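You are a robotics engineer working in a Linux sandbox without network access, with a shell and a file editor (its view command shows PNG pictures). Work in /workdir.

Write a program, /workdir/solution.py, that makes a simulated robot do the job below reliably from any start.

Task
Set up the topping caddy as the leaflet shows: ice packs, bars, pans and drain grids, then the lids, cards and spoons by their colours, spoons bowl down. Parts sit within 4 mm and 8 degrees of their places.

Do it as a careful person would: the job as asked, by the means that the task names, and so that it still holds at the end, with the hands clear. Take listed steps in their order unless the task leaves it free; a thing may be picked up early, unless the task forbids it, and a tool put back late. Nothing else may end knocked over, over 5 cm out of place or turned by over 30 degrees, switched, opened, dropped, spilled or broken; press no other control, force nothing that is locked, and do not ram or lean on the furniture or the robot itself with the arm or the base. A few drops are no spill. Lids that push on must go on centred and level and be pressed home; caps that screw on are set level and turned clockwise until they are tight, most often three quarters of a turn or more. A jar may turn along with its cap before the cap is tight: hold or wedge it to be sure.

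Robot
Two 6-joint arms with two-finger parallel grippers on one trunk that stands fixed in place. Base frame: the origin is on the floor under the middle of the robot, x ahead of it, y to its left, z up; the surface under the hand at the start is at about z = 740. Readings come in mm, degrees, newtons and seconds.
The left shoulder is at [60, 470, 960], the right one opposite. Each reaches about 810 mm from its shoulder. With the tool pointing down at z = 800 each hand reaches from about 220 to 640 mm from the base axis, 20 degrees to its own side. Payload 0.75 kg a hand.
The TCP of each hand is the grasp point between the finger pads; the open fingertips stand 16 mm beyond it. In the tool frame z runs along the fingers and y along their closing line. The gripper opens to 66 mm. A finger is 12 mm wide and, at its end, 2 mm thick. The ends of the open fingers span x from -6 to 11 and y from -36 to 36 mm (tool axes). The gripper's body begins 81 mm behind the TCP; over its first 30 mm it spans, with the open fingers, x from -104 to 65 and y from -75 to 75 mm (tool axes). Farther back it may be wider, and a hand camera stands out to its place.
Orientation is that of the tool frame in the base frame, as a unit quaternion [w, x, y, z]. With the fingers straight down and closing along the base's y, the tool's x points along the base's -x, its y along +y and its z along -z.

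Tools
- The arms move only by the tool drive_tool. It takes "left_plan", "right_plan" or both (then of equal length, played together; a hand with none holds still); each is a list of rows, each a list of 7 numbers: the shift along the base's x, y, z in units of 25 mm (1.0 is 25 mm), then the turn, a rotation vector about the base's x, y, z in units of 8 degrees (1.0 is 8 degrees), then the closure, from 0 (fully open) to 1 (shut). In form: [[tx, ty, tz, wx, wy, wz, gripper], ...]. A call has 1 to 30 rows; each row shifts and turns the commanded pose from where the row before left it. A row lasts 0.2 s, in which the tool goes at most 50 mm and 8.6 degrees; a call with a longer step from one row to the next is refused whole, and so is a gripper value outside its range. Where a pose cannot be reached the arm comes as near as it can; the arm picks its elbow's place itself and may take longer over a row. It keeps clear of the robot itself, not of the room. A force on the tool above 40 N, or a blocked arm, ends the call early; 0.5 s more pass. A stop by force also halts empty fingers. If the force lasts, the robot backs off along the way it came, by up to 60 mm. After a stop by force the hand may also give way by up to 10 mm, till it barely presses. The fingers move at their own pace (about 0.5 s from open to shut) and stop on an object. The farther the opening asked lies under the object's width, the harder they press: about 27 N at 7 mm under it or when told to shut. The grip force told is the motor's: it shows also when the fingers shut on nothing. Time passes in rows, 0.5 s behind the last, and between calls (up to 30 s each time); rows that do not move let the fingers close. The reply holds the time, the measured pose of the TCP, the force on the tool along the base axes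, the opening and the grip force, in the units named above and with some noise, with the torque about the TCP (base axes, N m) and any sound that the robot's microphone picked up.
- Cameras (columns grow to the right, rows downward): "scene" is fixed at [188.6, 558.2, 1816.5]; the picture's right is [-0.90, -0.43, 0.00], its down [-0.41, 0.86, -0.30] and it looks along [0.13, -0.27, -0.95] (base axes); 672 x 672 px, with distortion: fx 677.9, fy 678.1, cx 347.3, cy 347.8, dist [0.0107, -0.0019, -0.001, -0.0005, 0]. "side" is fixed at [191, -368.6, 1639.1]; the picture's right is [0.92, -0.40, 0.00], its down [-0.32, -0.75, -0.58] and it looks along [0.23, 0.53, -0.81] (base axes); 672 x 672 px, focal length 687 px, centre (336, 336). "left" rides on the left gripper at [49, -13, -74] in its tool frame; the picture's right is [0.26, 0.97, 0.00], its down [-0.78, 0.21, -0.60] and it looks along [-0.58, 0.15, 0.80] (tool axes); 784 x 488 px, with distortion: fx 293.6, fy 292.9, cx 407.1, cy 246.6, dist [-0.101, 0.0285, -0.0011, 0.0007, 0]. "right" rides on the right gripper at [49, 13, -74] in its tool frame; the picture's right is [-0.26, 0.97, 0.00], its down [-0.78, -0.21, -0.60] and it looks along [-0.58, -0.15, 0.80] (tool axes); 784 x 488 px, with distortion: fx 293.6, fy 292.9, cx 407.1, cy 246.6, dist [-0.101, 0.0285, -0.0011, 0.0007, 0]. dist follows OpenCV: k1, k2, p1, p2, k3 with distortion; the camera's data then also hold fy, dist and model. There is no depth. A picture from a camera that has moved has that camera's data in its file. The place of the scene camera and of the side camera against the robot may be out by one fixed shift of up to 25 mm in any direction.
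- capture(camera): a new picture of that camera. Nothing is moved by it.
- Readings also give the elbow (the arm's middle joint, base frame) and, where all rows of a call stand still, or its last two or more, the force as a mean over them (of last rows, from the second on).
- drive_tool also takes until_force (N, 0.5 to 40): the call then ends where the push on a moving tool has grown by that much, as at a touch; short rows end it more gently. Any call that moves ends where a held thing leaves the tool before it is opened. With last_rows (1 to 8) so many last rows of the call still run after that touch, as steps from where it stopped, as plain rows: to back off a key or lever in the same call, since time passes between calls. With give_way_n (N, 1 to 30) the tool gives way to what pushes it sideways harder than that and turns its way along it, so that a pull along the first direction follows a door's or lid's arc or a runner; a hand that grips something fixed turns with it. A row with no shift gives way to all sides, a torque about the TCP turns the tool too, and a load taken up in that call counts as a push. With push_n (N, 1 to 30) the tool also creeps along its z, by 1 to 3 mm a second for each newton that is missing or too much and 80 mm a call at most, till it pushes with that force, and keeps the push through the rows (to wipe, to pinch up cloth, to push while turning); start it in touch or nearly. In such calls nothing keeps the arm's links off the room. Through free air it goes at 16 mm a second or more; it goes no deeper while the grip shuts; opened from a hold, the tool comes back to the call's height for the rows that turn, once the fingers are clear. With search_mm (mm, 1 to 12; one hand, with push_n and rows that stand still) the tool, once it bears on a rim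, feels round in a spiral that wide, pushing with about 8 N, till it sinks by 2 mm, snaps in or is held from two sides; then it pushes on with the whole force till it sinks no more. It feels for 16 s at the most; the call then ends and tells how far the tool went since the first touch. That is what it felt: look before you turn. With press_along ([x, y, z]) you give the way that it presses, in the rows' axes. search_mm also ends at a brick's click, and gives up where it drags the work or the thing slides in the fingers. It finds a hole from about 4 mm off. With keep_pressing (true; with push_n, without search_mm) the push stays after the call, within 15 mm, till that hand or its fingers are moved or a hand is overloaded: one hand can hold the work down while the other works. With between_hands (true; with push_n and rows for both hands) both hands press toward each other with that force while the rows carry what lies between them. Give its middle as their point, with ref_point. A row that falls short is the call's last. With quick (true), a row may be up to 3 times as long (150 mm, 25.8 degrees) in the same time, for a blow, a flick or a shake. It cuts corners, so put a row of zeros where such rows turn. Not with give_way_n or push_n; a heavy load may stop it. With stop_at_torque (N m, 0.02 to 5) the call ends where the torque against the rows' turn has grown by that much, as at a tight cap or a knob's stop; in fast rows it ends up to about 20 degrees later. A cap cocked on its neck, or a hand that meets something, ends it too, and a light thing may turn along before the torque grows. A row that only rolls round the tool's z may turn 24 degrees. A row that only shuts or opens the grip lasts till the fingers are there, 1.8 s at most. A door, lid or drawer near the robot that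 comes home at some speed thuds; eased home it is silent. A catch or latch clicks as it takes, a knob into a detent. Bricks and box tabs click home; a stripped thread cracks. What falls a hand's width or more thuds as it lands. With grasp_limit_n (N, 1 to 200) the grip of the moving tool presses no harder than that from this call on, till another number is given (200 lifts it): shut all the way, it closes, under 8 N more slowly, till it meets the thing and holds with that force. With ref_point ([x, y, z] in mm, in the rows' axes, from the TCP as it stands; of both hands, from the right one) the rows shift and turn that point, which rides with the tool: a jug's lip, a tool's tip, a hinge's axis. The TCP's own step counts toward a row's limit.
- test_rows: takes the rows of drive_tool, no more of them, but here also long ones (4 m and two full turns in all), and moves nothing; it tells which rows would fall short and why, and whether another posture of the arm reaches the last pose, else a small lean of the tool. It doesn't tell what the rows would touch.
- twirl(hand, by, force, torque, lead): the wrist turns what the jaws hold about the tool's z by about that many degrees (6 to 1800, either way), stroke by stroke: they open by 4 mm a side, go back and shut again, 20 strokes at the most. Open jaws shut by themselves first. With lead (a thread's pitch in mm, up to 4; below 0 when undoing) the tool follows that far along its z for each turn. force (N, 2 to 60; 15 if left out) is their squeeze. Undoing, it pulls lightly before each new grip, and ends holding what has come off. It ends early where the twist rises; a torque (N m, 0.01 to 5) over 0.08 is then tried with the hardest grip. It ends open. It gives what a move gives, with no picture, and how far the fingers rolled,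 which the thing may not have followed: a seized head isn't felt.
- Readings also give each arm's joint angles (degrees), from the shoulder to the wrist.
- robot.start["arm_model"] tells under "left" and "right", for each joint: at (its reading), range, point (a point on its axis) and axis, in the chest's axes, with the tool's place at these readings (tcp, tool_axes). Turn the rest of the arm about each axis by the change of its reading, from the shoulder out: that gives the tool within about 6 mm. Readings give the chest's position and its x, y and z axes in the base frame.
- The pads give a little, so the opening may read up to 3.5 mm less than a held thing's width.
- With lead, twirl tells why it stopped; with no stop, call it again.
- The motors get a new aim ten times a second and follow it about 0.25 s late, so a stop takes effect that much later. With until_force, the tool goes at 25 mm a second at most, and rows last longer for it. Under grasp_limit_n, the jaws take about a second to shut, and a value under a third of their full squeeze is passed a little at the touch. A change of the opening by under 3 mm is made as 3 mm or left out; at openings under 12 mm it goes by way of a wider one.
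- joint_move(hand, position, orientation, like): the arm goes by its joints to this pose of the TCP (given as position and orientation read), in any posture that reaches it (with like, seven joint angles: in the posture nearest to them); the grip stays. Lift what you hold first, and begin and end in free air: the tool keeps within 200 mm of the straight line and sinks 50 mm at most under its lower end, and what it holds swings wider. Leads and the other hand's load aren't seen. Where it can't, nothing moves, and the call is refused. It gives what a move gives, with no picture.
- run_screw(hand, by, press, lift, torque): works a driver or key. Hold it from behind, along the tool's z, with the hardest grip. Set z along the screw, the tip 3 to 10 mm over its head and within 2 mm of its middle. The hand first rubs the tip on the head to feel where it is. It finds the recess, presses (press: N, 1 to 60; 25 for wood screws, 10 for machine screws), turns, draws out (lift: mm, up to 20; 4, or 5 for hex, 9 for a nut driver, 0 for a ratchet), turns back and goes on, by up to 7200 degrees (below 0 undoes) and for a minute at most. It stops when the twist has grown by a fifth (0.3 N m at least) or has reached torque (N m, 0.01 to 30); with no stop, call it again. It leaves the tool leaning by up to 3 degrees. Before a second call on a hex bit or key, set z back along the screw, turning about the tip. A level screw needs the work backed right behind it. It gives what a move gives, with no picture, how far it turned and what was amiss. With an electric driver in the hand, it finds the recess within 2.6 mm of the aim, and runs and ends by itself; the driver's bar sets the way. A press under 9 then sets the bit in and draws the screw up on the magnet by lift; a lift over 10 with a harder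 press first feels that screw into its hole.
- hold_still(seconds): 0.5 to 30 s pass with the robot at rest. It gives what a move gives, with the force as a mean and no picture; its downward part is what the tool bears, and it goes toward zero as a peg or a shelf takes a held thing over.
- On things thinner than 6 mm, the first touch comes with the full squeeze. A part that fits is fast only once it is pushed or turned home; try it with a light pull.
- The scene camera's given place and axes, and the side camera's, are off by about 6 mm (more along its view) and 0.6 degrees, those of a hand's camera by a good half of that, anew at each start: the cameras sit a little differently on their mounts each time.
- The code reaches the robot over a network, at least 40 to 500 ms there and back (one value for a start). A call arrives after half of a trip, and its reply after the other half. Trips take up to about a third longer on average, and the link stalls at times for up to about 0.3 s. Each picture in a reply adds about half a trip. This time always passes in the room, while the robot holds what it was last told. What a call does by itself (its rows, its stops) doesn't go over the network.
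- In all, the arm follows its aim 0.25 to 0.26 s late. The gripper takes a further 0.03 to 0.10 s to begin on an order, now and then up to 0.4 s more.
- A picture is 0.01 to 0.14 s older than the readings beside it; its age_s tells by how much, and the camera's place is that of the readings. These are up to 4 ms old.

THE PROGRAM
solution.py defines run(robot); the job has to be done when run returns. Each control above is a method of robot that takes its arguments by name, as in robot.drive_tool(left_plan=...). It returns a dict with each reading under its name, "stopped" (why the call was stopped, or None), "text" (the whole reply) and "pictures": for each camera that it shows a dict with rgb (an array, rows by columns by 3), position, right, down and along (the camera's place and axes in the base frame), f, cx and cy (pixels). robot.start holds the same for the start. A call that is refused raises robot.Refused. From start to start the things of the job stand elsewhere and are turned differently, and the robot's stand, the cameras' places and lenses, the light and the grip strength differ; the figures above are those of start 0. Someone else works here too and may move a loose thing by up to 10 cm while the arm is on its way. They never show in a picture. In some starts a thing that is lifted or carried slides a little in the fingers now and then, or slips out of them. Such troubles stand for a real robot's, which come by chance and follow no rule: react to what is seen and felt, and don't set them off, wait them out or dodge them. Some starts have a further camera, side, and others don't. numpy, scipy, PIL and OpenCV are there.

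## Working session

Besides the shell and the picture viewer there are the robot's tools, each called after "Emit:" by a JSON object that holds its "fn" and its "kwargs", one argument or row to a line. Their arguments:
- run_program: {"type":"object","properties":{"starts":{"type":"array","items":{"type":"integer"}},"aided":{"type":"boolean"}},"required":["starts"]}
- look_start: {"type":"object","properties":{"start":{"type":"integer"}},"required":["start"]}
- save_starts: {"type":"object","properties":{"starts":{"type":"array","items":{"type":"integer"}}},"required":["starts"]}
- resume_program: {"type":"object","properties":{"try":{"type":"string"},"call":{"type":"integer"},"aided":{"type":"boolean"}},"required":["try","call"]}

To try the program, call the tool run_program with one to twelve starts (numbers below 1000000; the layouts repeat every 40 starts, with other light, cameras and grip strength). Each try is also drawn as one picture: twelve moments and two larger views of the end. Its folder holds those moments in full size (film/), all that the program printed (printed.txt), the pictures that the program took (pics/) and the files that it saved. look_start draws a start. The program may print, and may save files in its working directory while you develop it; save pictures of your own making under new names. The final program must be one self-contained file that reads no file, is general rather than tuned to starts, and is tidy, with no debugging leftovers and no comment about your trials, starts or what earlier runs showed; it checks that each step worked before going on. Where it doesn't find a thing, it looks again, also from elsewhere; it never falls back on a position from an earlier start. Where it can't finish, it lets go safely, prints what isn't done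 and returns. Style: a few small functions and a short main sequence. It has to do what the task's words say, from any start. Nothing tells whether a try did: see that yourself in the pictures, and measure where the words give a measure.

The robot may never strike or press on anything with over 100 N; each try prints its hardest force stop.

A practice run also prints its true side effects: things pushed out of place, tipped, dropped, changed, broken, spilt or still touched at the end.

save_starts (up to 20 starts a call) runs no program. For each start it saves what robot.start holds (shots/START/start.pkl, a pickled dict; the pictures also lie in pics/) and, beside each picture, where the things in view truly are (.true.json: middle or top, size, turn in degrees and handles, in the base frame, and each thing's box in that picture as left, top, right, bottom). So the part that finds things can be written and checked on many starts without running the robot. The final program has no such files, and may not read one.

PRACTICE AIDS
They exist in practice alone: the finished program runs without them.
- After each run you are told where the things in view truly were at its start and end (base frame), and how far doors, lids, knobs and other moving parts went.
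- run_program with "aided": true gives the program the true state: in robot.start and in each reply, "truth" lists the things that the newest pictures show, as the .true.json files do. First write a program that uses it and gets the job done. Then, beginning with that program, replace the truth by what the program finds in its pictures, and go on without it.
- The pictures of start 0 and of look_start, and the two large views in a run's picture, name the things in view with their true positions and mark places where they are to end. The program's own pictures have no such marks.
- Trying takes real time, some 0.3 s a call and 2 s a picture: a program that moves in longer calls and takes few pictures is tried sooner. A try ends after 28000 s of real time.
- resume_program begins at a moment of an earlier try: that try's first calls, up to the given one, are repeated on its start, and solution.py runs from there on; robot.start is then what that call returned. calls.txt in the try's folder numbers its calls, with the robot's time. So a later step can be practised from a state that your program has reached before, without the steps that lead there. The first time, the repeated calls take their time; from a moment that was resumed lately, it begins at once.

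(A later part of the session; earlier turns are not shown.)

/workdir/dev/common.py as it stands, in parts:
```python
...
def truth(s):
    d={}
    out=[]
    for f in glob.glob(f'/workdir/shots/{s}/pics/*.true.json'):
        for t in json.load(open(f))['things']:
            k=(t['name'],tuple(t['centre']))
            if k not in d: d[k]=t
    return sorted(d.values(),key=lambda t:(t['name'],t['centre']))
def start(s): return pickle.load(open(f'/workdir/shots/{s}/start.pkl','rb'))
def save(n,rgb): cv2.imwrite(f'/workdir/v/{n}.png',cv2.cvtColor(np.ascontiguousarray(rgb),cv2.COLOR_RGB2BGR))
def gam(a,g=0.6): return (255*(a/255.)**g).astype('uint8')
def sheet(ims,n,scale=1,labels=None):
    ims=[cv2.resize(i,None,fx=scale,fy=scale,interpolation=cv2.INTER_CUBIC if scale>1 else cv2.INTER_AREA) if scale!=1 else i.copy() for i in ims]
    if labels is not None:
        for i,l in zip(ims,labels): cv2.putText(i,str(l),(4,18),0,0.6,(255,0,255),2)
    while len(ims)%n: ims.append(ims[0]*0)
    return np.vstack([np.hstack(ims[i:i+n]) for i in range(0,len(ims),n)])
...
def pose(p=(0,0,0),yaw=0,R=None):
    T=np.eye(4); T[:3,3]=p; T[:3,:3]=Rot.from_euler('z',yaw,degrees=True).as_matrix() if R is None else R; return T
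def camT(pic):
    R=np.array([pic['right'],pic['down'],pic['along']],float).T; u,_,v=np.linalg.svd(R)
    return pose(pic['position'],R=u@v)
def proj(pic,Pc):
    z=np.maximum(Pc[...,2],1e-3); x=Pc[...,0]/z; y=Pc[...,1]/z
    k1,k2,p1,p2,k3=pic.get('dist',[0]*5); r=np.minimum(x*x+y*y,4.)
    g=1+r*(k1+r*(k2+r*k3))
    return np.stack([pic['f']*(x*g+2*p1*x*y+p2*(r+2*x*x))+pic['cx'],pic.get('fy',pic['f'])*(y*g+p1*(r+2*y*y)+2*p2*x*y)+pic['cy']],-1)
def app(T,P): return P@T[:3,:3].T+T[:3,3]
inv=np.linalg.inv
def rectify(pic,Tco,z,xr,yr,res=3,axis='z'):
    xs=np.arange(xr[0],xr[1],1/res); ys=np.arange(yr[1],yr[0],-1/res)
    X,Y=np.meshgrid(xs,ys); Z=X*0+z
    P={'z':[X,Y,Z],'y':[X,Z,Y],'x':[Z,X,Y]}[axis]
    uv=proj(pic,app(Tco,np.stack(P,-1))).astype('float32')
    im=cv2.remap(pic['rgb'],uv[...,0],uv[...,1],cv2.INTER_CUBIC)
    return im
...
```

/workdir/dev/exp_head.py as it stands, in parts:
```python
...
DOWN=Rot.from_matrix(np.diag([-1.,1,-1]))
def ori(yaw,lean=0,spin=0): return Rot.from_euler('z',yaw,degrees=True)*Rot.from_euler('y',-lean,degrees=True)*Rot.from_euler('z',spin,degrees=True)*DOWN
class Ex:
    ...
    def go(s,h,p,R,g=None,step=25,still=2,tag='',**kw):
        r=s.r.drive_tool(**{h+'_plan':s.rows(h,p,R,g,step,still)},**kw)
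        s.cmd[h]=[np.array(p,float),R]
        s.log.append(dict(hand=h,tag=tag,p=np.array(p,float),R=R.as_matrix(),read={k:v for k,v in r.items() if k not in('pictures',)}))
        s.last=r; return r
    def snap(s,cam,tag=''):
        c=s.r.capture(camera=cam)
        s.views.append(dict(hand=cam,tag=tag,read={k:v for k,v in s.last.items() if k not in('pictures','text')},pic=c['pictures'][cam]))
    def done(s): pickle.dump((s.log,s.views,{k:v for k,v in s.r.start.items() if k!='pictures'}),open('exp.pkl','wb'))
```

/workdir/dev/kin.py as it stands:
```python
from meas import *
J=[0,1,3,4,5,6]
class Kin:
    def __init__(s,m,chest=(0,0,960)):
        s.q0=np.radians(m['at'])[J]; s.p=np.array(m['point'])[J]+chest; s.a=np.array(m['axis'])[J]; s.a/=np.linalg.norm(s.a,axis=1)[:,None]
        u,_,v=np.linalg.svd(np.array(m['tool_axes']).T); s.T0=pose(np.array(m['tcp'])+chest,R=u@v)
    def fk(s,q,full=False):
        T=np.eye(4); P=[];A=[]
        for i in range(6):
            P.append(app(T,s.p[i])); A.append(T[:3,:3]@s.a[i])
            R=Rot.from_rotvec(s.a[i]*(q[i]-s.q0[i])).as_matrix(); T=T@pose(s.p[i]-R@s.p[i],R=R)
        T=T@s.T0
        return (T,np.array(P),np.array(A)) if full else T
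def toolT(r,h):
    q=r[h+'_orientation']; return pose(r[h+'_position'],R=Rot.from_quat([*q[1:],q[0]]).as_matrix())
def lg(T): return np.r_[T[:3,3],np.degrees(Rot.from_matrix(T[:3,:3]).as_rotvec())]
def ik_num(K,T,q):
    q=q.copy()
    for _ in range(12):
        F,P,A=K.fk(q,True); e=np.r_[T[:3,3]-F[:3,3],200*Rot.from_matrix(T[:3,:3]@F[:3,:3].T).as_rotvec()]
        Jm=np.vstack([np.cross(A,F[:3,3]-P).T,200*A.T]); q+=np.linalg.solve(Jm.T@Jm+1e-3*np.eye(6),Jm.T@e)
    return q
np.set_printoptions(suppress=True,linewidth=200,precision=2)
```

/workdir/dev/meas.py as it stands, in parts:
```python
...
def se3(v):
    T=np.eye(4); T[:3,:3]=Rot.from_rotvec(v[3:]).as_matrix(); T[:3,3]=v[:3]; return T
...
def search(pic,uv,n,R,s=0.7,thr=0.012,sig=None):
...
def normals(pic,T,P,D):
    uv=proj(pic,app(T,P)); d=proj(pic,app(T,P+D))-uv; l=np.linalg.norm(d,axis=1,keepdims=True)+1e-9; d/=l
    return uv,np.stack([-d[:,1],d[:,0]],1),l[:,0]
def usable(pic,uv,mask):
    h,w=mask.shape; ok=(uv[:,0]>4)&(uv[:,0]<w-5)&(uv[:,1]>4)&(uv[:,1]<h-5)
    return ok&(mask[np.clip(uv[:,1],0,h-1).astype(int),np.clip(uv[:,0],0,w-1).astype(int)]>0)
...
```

View /workdir/v/a.png

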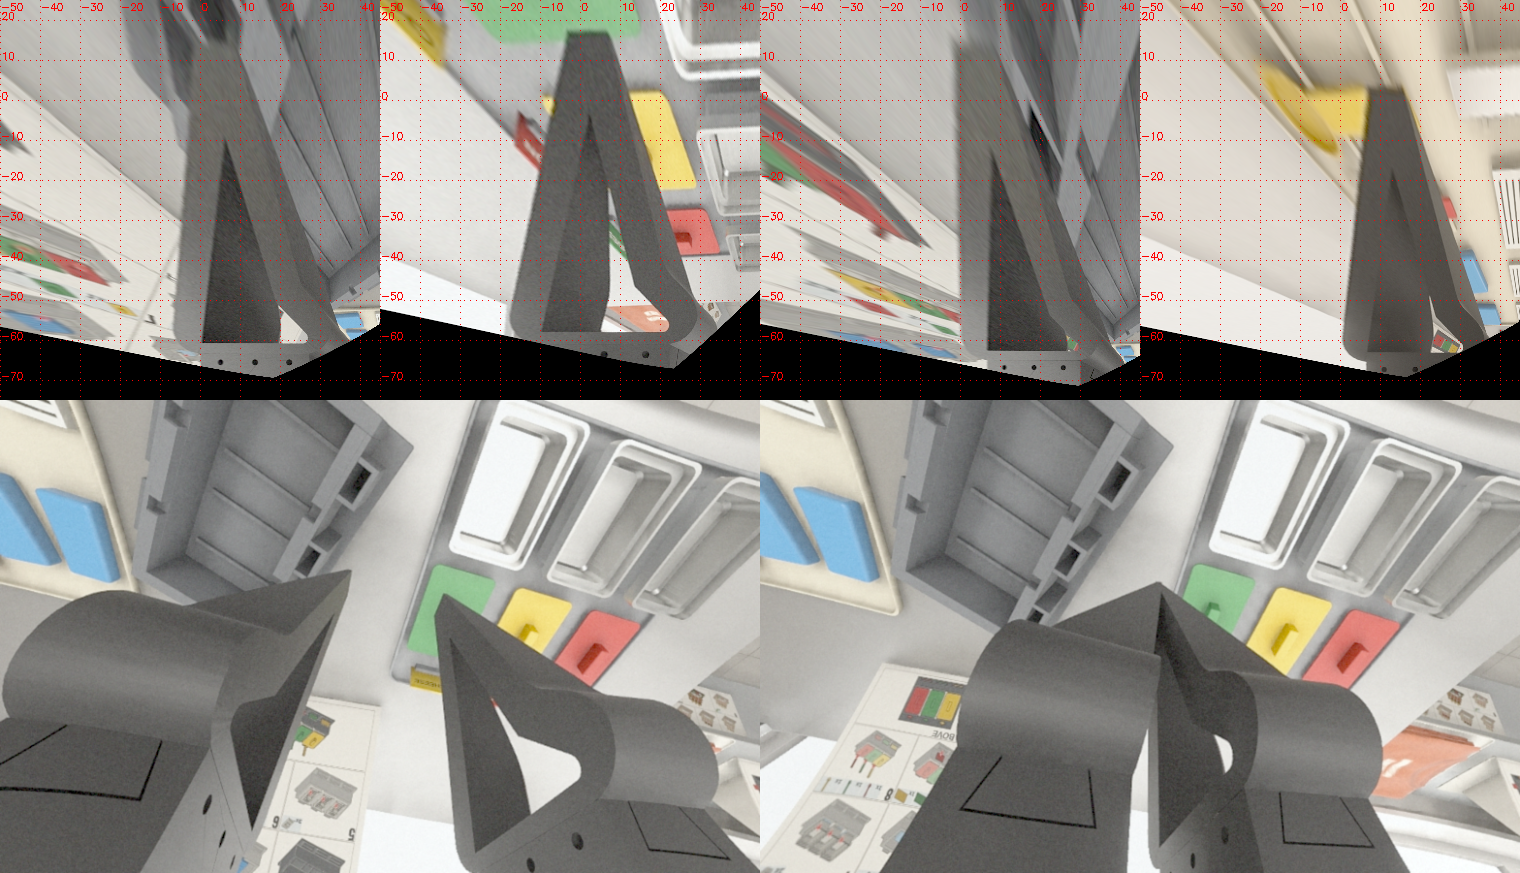

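```bash
cd /workdir/dev; cat > m_fing.py <<'E'
from kin import *
import meas
V=pickle.load(open('../runs/004_start0/views.pkl','rb'))[42:]
# vertices of the +y finger, y from the inner face at the tip
par=dict(ax=7.5,ay=0,bx=-3.5,by=0,cx=25,cy=1,dx=-18,dy=1,ex=7.3,ey=2,fx=22,fy=24,gx=2.5,gy=0.3,hx=-10,hy=1,ix=18,iy=1,zt=16,gz=-4)
def lines(p):
    A=[p['ax'],p['ay'],p['zt']];B=[p['bx'],p['by'],p['zt']];C=[p['cx'],p['cy'],-42];D=[p['dx'],p['dy'],-52]
    E=[p['ex'],p['ey'],p['zt']];F=[p['fx'],p['fy'],-42];G=[p['gx'],p['gy'],p['gz']];H=[p['hx'],p['hy'],-56];I=[p['ix'],p['iy'],-45]
    return [(A,B,8),(B,D,40),(E,F,30),(A,C,25),(G,H,25),(G,I,20)]
def pts(p,gap):
    P=[];D=[];K=[]
    for s in (1,-1):
        for k,(a,b,n) in enumerate(lines(p)):
            a=np.array(a,float);b=np.array(b,float); t=((np.arange(n)+.7)/(n+.4))[:,None]
            P.append((a+t*(b-a)+[0,gap/2,0])*[1,s,1]); D.append(np.tile((b-a)/np.linalg.norm(b-a)*[1,s,1],(n,1))); K+=[(s,k)]*n
    return np.vstack(P),np.vstack(D),np.array(K)
M={h:inv(camT(v['pic']))@toolT(v['read'],h) for h,v in (('left',V[0]),('right',V[1]))}
free=[k for k in par if k not in('ay','zt','ax','gz','by')]
x=np.r_[[par[k] for k in free],np.zeros(12)]; x0=x.copy(); nf=len(free)
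def TT(x,h): return M[h]@se3(x[nf+(6 if h=='right' else 0):][:6]*[1,1,1,.01745,.01745,.01745])
def PP(x): p=dict(par); p.update(zip(free,x)); return p
use=V[:6]
for it,R in enumerate((14,14,12,10,8,6,4,3,2,2)):
    obs=[]
    for v in use:
        h=v['hand']; g=v['read'][h+'_finger_gap']; P,D,K=pts(PP(x),g); T=TT(x,h); uv,n,l=normals(v['pic'],T,P,D)
        ok=usable(v['pic'],uv,np.ones((488,784)))
        if it<5: ok&=K[:,1]<3
        i=np.where(ok)[0]; d,w=search(v['pic'],uv[i],n[i],R,1.0,0.03 if it<5 else 0.01,R*2); k=w>0; obs.append((i[k],uv[i][k]+d[k,None]*n[i][k],n[i][k],np.sqrt(w[k]/(w[k]+.05))))
    def res(x):
        r=[w*((proj(v['pic'],app(TT(x,v['hand']),pts(PP(x),v['read'][v['hand']+'_finger_gap'])[0][i]))-q)*n).sum(1) for v,(i,q,n,w) in zip(use,obs)]
        return np.r_[np.concatenate(r),(x-x0)[:nf]*.1,x[nf:]*np.tile([.2,.2,.2,2,2,2],2)]
    s=least_squares(res,x,loss='cauchy',f_scale=R/4); x=s.x
print(np.median(abs(s.fun)),{k:round(float(v),2) for k,v in PP(x).items()},x[nf:])
ims=[]
for v in (V[0],V[3],V[4],V[9]):
    h=v['hand']; P,D,K=pts(PP(x),v['read'][h+'_finger_gap']); im=gam(v['pic']['rgb'],.5)
    for q in proj(v['pic'],app(TT(x,h),P)): cv2.circle(im,tuple(np.round(q).astype(int)),1,(255,0,255),-1)
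    ims.append(im[120:])
save('a',sheet(ims,2)); pickle.dump({h:TT(x,h) for h in M},open('fing.pkl','wb'))
E
python3 m_fing.py
```

```text
0.1772918383738507 {'ax': 7.5, 'ay': 0.0, 'bx': -2.43, 'by': 0.0, 'cx': 18.5, 'cy': 6.48, 'dx': -26.39, 'dy': 6.63, 'ex': 7.32, 'ey': 2.01, 'fx': 19.25, 'fy': 26.59, 'gx': 1.8, 'gy': 1.66, 'hx': -9.29, 'hy': 0.32, 'ix': 12.94, 'iy': 1.46, 'zt': 16.0, 'gz': -4.0} [-0.12 -0.43  0.46  0.11 -0.1   0.29  2.96  2.89 -1.02 -0.01  0.16 -0.46]
```

View /workdir/v/a.png

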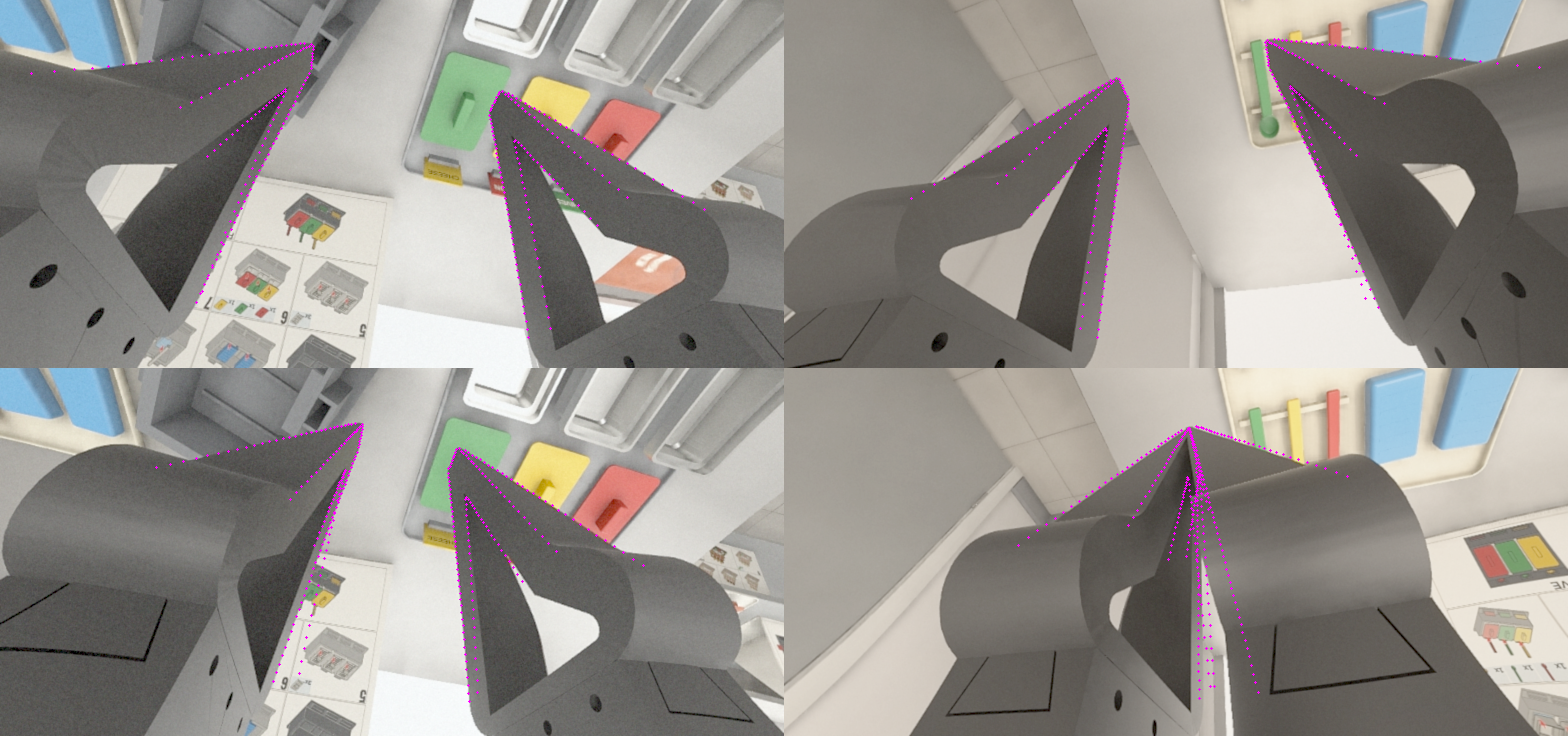

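```bash
cd /workdir/dev; sed -i 's/par=dict(ax=7.5.*/par=dict(ax=7.5,ay=0,bx=-2.5,by=0,cx=18.5,cy=7,dx=-28,dy=8.5,ex=7.3,ey=2,fx=19.2,fy=26.6,gx=1,gy=2.5,hx=-19,hy=9,ix=11,iy=7.5,zt=16,gz=-4)/; s/enumerate((14,14,12,10,8,6,4,3,2,2))/enumerate((10,10,8,8,6,8,6,4,3,2,2))/' m_fing.py; python3 m_fing.py
```

```text
0.17563268174420532 {'ax': 7.5, 'ay': 0.0, 'bx': -2.34, 'by': 0.0, 'cx': 18.66, 'cy': 6.18, 'dx': -25.81, 'dy': 6.43, 'ex': 7.25, 'ey': 2.17, 'fx': 19.22, 'fy': 26.56, 'gx': 1.85, 'gy': 1.59, 'hx': -18.18, 'hy': 7.18, 'ix': 9.78, 'iy': 6.25, 'zt': 16.0, 'gz': -4.0} [-0.2  -0.5   0.74 -0.04 -0.1   0.14  2.88  2.94 -0.72  0.06  0.14 -0.38]
```

View /workdir/v/a.png

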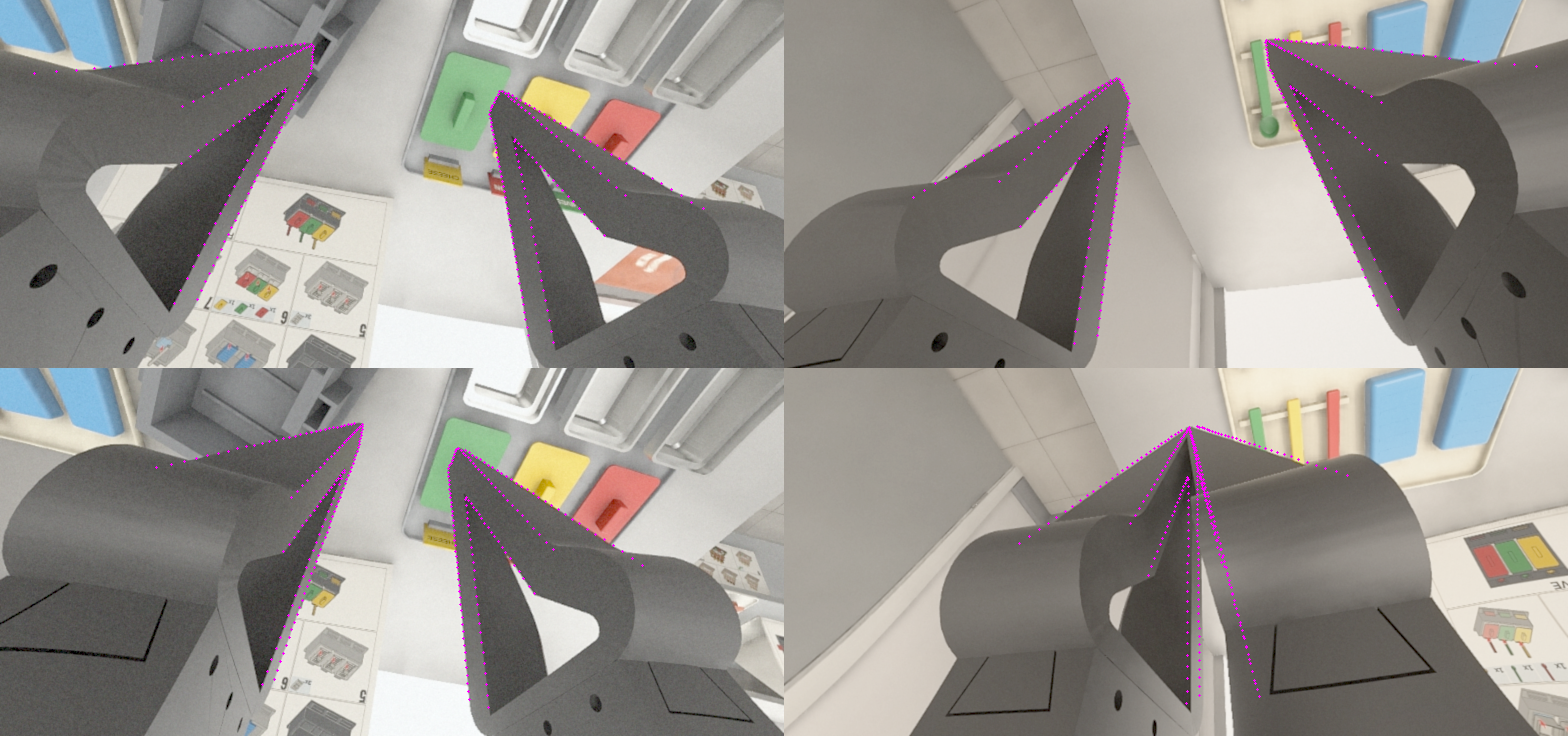

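```bash
cd /workdir
cd dev; cat > t.py <<'E'
from common import *
ims=[]
for s in range(40):
    st=start(s); T=truth(s); c=[t for t in T if 'caddy' in t['name']][0]['centre']; x=np.mean([t['centre'][0] for t in T if 'card' in t['name']])
    p=st['pictures']['scene']; y=np.mean([t['centre'][1] for t in T if 'card' in t['name']])-310
    O=pose([x+130,y,0],-90)
    ims.append(rectify(p,inv(camT(p))@O,790,(-260,260),(-130,130),.6))
save('a',sheet(ims,5,1,range(40)))
E
python3 t.py
```

```text
(no output)
```

View /workdir/v/a.png

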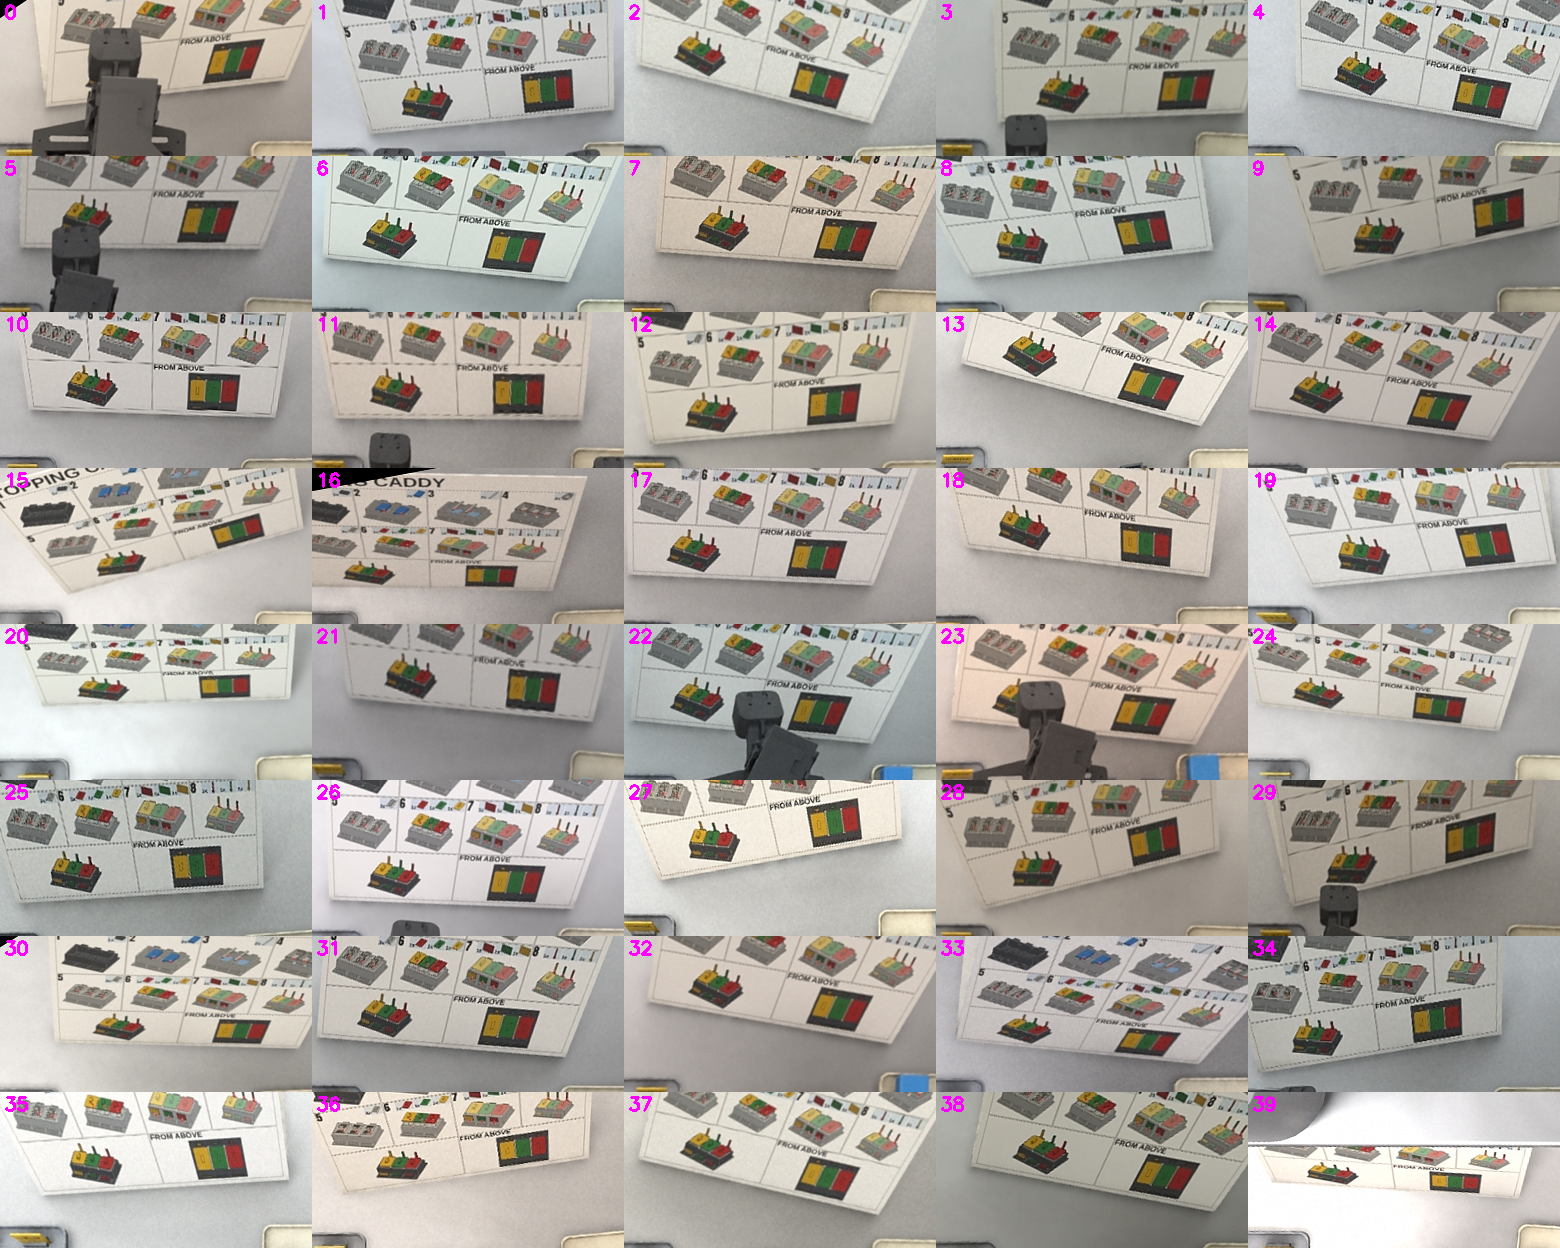

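```bash
cd /workdir/dev; cat > t.py <<'E'
from common import *
ims=[];S=[7,9,15,16,18,20,22,23,24,27,28,30,31,32,35,39]
for s in S:
    st=start(s); p=st['pictures']['scene']
    ims.append(rectify(p,inv(camT(p))@pose([0,0,0],-90),755,(-750,400),(180,800),.34))
save('a',sheet(ims,4,1,S))
print([tuple(int(x) for x in start(s)['pictures']['scene']['position']) for s in range(40)])
print([(int(p['f']),*p['rgb'].shape[:2]) for s in range(0,40,4) for p in [start(s)['pictures']['scene'],start(s)['pictures']['left']]])
E
python3 t.py
```

```text
[(188, 558, 1816), (6, -12, 2167), (319, 179, 1826), (50, 368, 2160), (349, 209, 1828), (193, 454, 1793), (228, 336, 1807), (237, 332, 1799), (323, -173, 1824), (255, 14, 1898), (168, 97, 2157), (-9, 92, 2154), (240, 184, 1855), (217, 473, 2107), (335, 408, 1776), (721, 28, 1874), (716, 126, 1827), (275, 260, 1826), (261, -43, 1814), (158, -288, 2142), (725, -24, 2190), (254, 84, 1839), (211, 456, 1791), (242, 505, 1798), (552, 211, 1858), (101, -12, 2185), (223, 370, 1836), (223, -57, 1886), (266, -64, 1876), (70, 348, 2196), (613, 329, 1834), (187, 500, 2114), (293, 438, 1799), (638, 433, 1782), (114, 141, 2206), (325, -108, 1821), (536, 155, 1896), (256, 428, 2125), (343, 499, 1780), (761, 57, 1792)]
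[(677, 672, 672), (293, 488, 784), (566, 672, 672), (293, 488, 784), (571, 672, 672), (293, 488, 784), (559, 672, 672), (293, 488, 784), (615, 672, 672), (293, 488, 784), (771, 672, 672), (293, 488, 784), (586, 672, 672), (293, 488, 784), (691, 672, 672), (293, 488, 784), (586, 672, 672), (293, 488, 784), (579, 672, 672), (293, 488, 784)]
```

View /workdir/v/a.png

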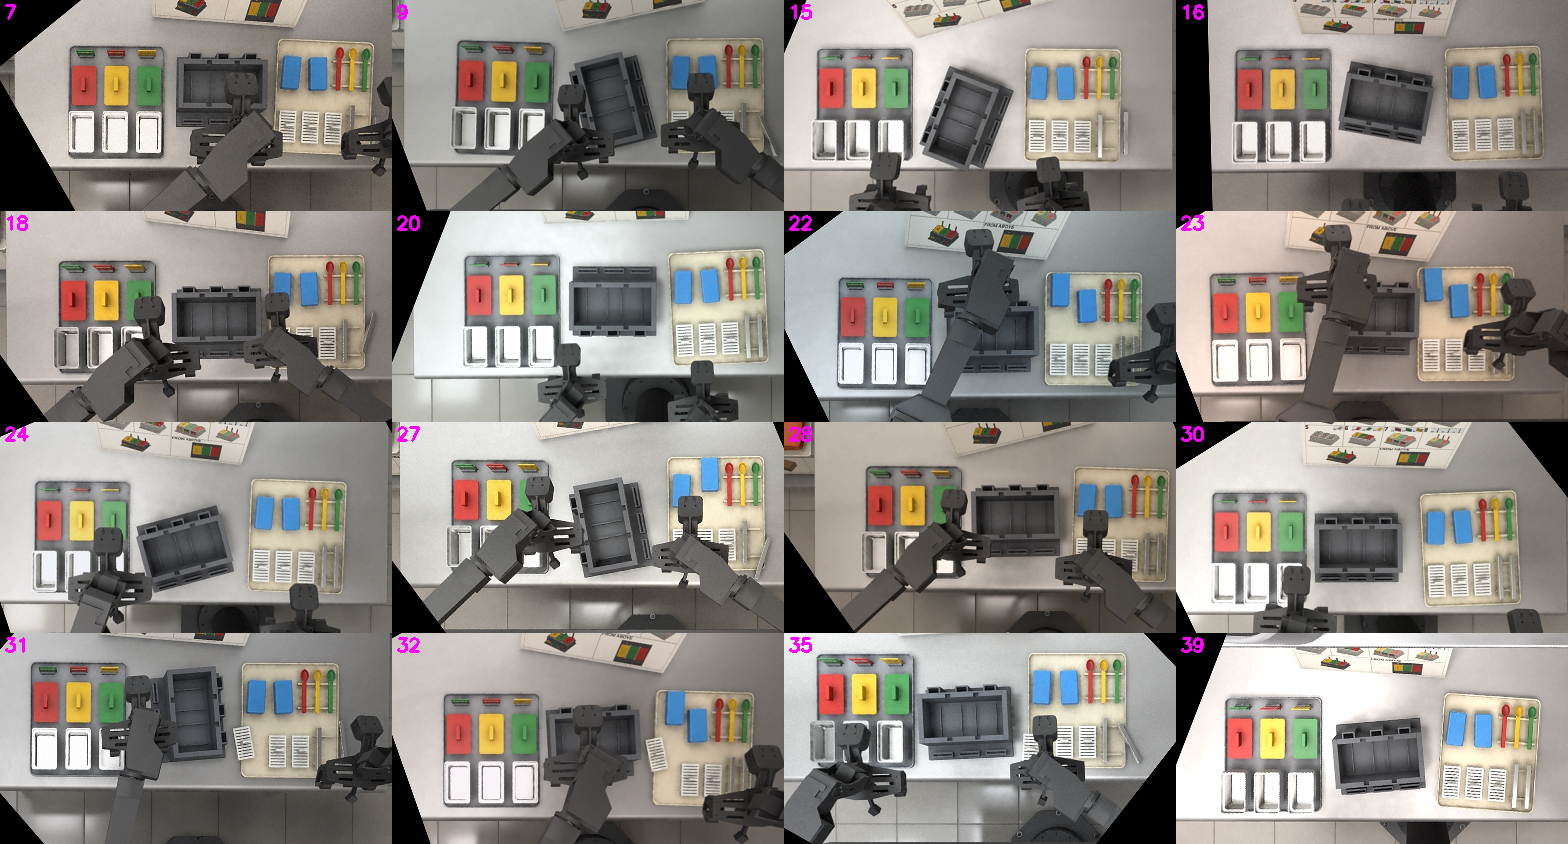

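```bash
cd /workdir/dev; cat > t.py <<'E'
from common import *
nz={'ice':754,'bar':756,'grid':758,'topping pan':769,'card':764,'spoon':753,'lid':758}
for s in range(40):
    o=[]
    for t in truth(s):
        for k,z in nz.items():
            if k in t['name'] and (abs(t['centre'][2]-z)>1 or t['tilt'] not in(0,90) or abs(abs(t['yaw'])-90)>7): o.append((k,t['centre'],t['yaw'],t['tilt']))
    if o: print(s,o)
E
python3 t.py; cd ..; cat dev/exp_head.py > solution.py; cat >> solution.py <<'E'
def run(robot):
    e=Ex(robot)
    e.go('right',[300,-300,1050],DOWN)
    # leaflet
    e.go('left',[560,270,930],ori(-15,25))
    e.go('left',[650,230,900],ori(-20,45)); e.snap('left','leaf')
    e.go('left',[680,170,880],ori(-25,45)); e.snap('left','leaf')
    e.go('left',[450,480,930],ori(0,0))
    e.go('left',[352,566,900],ori(0,0))
    # low views of pans and lids
    for p,R in (([352,735,800],ori(-90,15)),([493,735,790],ori(-90,25)),([440,735,790],ori(-90,25))):
        e.go('left',[p[0],p[1],880],R); e.go('left',p,R); e.snap('left','low')
    e.go('left',[440,735,900],ori(0,0))
    for p,R in (([352,566,850],ori(0,-25)),([352,566,850],ori(90,-25)),([352,566,850],ori(-90,-25)),([600,566,820],ori(170,10))):
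        e.go('left',[p[0],p[1],900],ori(60,0)); e.go('left',p,R); e.snap('left','top')
    e.go('left',[450,566,950],ori(60,0)); e.go('left',[300,450,1000],DOWN)
    e.go('right',[530,-200,900],ori(45,0))
    for p,R in (([530,-215,785],ori(90,25)),([362,-215,785],ori(90,25)),([530,-134,800],ori(0,-20)),([530,-134,800],ori(90,-20)),([440,-22,785],ori(150,20)),([357,-22,810],ori(90,-20))):
        e.go('right',[p[0],p[1],850],R); e.go('right',p,R); e.snap('right','low'); e.go('right',[p[0],p[1],850],R)
    e.go('right',[300,-300,1050],DOWN)
    e.done()
E
```

```text
3 [('bar', [390.0, -256.0, 755.0], -125.0, 14)]
4 [('bar', [455.0, -285.0, 746.0], -94.0, 0)]
7 [('bar', [391.0, -347.0, 746.0], 87.0, 0)]
9 [('bar', [392.0, -345.0, 755.0], 119.0, 16)]
10 [('bar', [387.0, -334.0, 746.0], 84.0, 0)]
13 [('bar', [443.0, -326.0, 757.0], 110.0, 5)]
14 [('bar', [445.0, -344.0, 746.0], 88.0, 0)]
15 [('bar', [419.0, -250.0, 746.0], 90.0, 0)]
17 [('bar', [371.0, -382.0, 756.0], 52.0, 13)]
18 [('bar', [440.0, -342.0, 756.0], 69.0, 22)]
19 [('bar', [415.0, -305.0, 746.0], -87.0, 0)]
21 [('ice', [580.0, -114.0, 754.0], -98.0, 0), ('bar', [414.0, -347.0, 746.0], -94.0, 90)]
25 [('bar', [419.0, -295.0, 757.0], -75.0, 3)]
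27 [('bar', [381.0, -343.0, 758.0], -108.0, 0)]
29 [('bar', [404.0, -253.0, 746.0], 73.0, 90)]
31 [('grid', [485.0, 39.0, 760.0], 101.0, 3), ('bar', [490.0, -250.0, 746.0], -82.0, 0)]
32 [('grid', [439.0, -9.0, 760.0], 102.0, 3)]
34 [('bar', [391.0, -268.0, 758.0], 73.0, 0)]
35 [('grid', [439.0, 36.0, 760.0], 87.0, 4), ('bar', [458.0, -245.0, 756.0], -58.0, 15)]
36 [('ice', [565.0, -78.0, 754.0], -82.0, 0)]
```

Emit:
{"fn": "run_program", "kwargs": {
  "starts": [0]
}}

```text
start 0: the program ran to its end; ended at 110 s after 58 calls; force stops 0; side effects: none; picture: runs/006_start0/film.png
truly, at the start (base frame, mm): topping caddy middle [416.0, 248.0, 775.0], turned -22.0 degrees; ice pack middle [512.0, 42.0, 754.0], turned -93.0 degrees; pan bar middle [362.0, -138.0, 756.0], turned -90.0 degrees; ice pack middle [512.0, -36.0, 754.0], turned -87.0 degrees; pan bar middle [362.0, -174.0, 756.0], turned -90.0 degrees; topping pan middle [352.0, 660.0, 769.0], turned -90.0 degrees; drain grid middle [357.0, 44.0, 758.0], turned -90.0 degrees; yellow pan lid middle [493.0, 566.0, 758.0], turned -90.0 degrees; cheese card middle [584.0, 479.0, 764.0], turned -90.0 degrees; yellow topping spoon middle [530.0, -134.0, 753.0], turned 90.0 degrees; topping pan middle [352.0, 566.0, 769.0], turned -90.0 degrees; drain grid middle [357.0, -22.0, 758.0], turned -90.0 degrees; green pan lid middle [494.0, 472.0, 758.0], turned -90.0 degrees; chives card middle [583.0, 655.0, 764.0], turned -90.0 degrees; green topping spoon middle [530.0, -172.0, 753.0], turned 90.0 degrees; topping pan middle [353.0, 472.0, 769.0], turned -90.0 degrees
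truly, at the end (base frame, mm): topping caddy middle [416.0, 248.0, 775.0], turned -22.0 degrees; ice pack middle [512.0, 42.0, 754.0], turned -93.0 degrees; pan bar middle [362.0, -138.0, 756.0], turned -90.0 degrees; ice pack middle [512.0, -36.0, 754.0], turned -87.0 degrees; pan bar middle [362.0, -174.0, 756.0], turned -90.0 degrees; topping pan middle [352.0, 660.0, 769.0], turned -90.0 degrees; drain grid middle [357.0, 44.0, 758.0], turned -90.0 degrees; yellow pan lid middle [493.0, 566.0, 758.0], turned -90.0 degrees; cheese card middle [584.0, 479.0, 764.0], turned -90.0 degrees; yellow topping spoon middle [530.0, -134.0, 753.0], turned 90.0 degrees; topping pan middle [352.0, 566.0, 769.0], turned -90.0 degrees; drain grid middle [357.0, -22.0, 758.0], turned -90.0 degrees; green pan lid middle [494.0, 472.0, 758.0], turned -90.0 degrees; chives card middle [583.0, 655.0, 764.0], turned -90.0 degrees; green topping spoon middle [530.0, -172.0, 753.0], turned 90.0 degrees; topping pan middle [353.0, 472.0, 769.0], turned -90.0 degrees
```

```bash
cd /workdir/dev; cat > t.py <<'E'
from kin import *
log,V,st=pickle.load(open('../runs/006_start0/exp.pkl','rb'))
save('a',sheet([gam(V[i]['pic']['rgb'],.8)[:330,130:690] for i in (2,3,4,5,9,10,13,14)],2,1.35,(2,3,4,5,9,10,13,14)))
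save('b',cv2.resize(V[1]['pic']['rgb'][::-1,::-1][:420,230:520],None,fx=2.2,fy=2.2,interpolation=cv2.INTER_CUBIC))
E
python3 t.py
```

```text
(no output)
```

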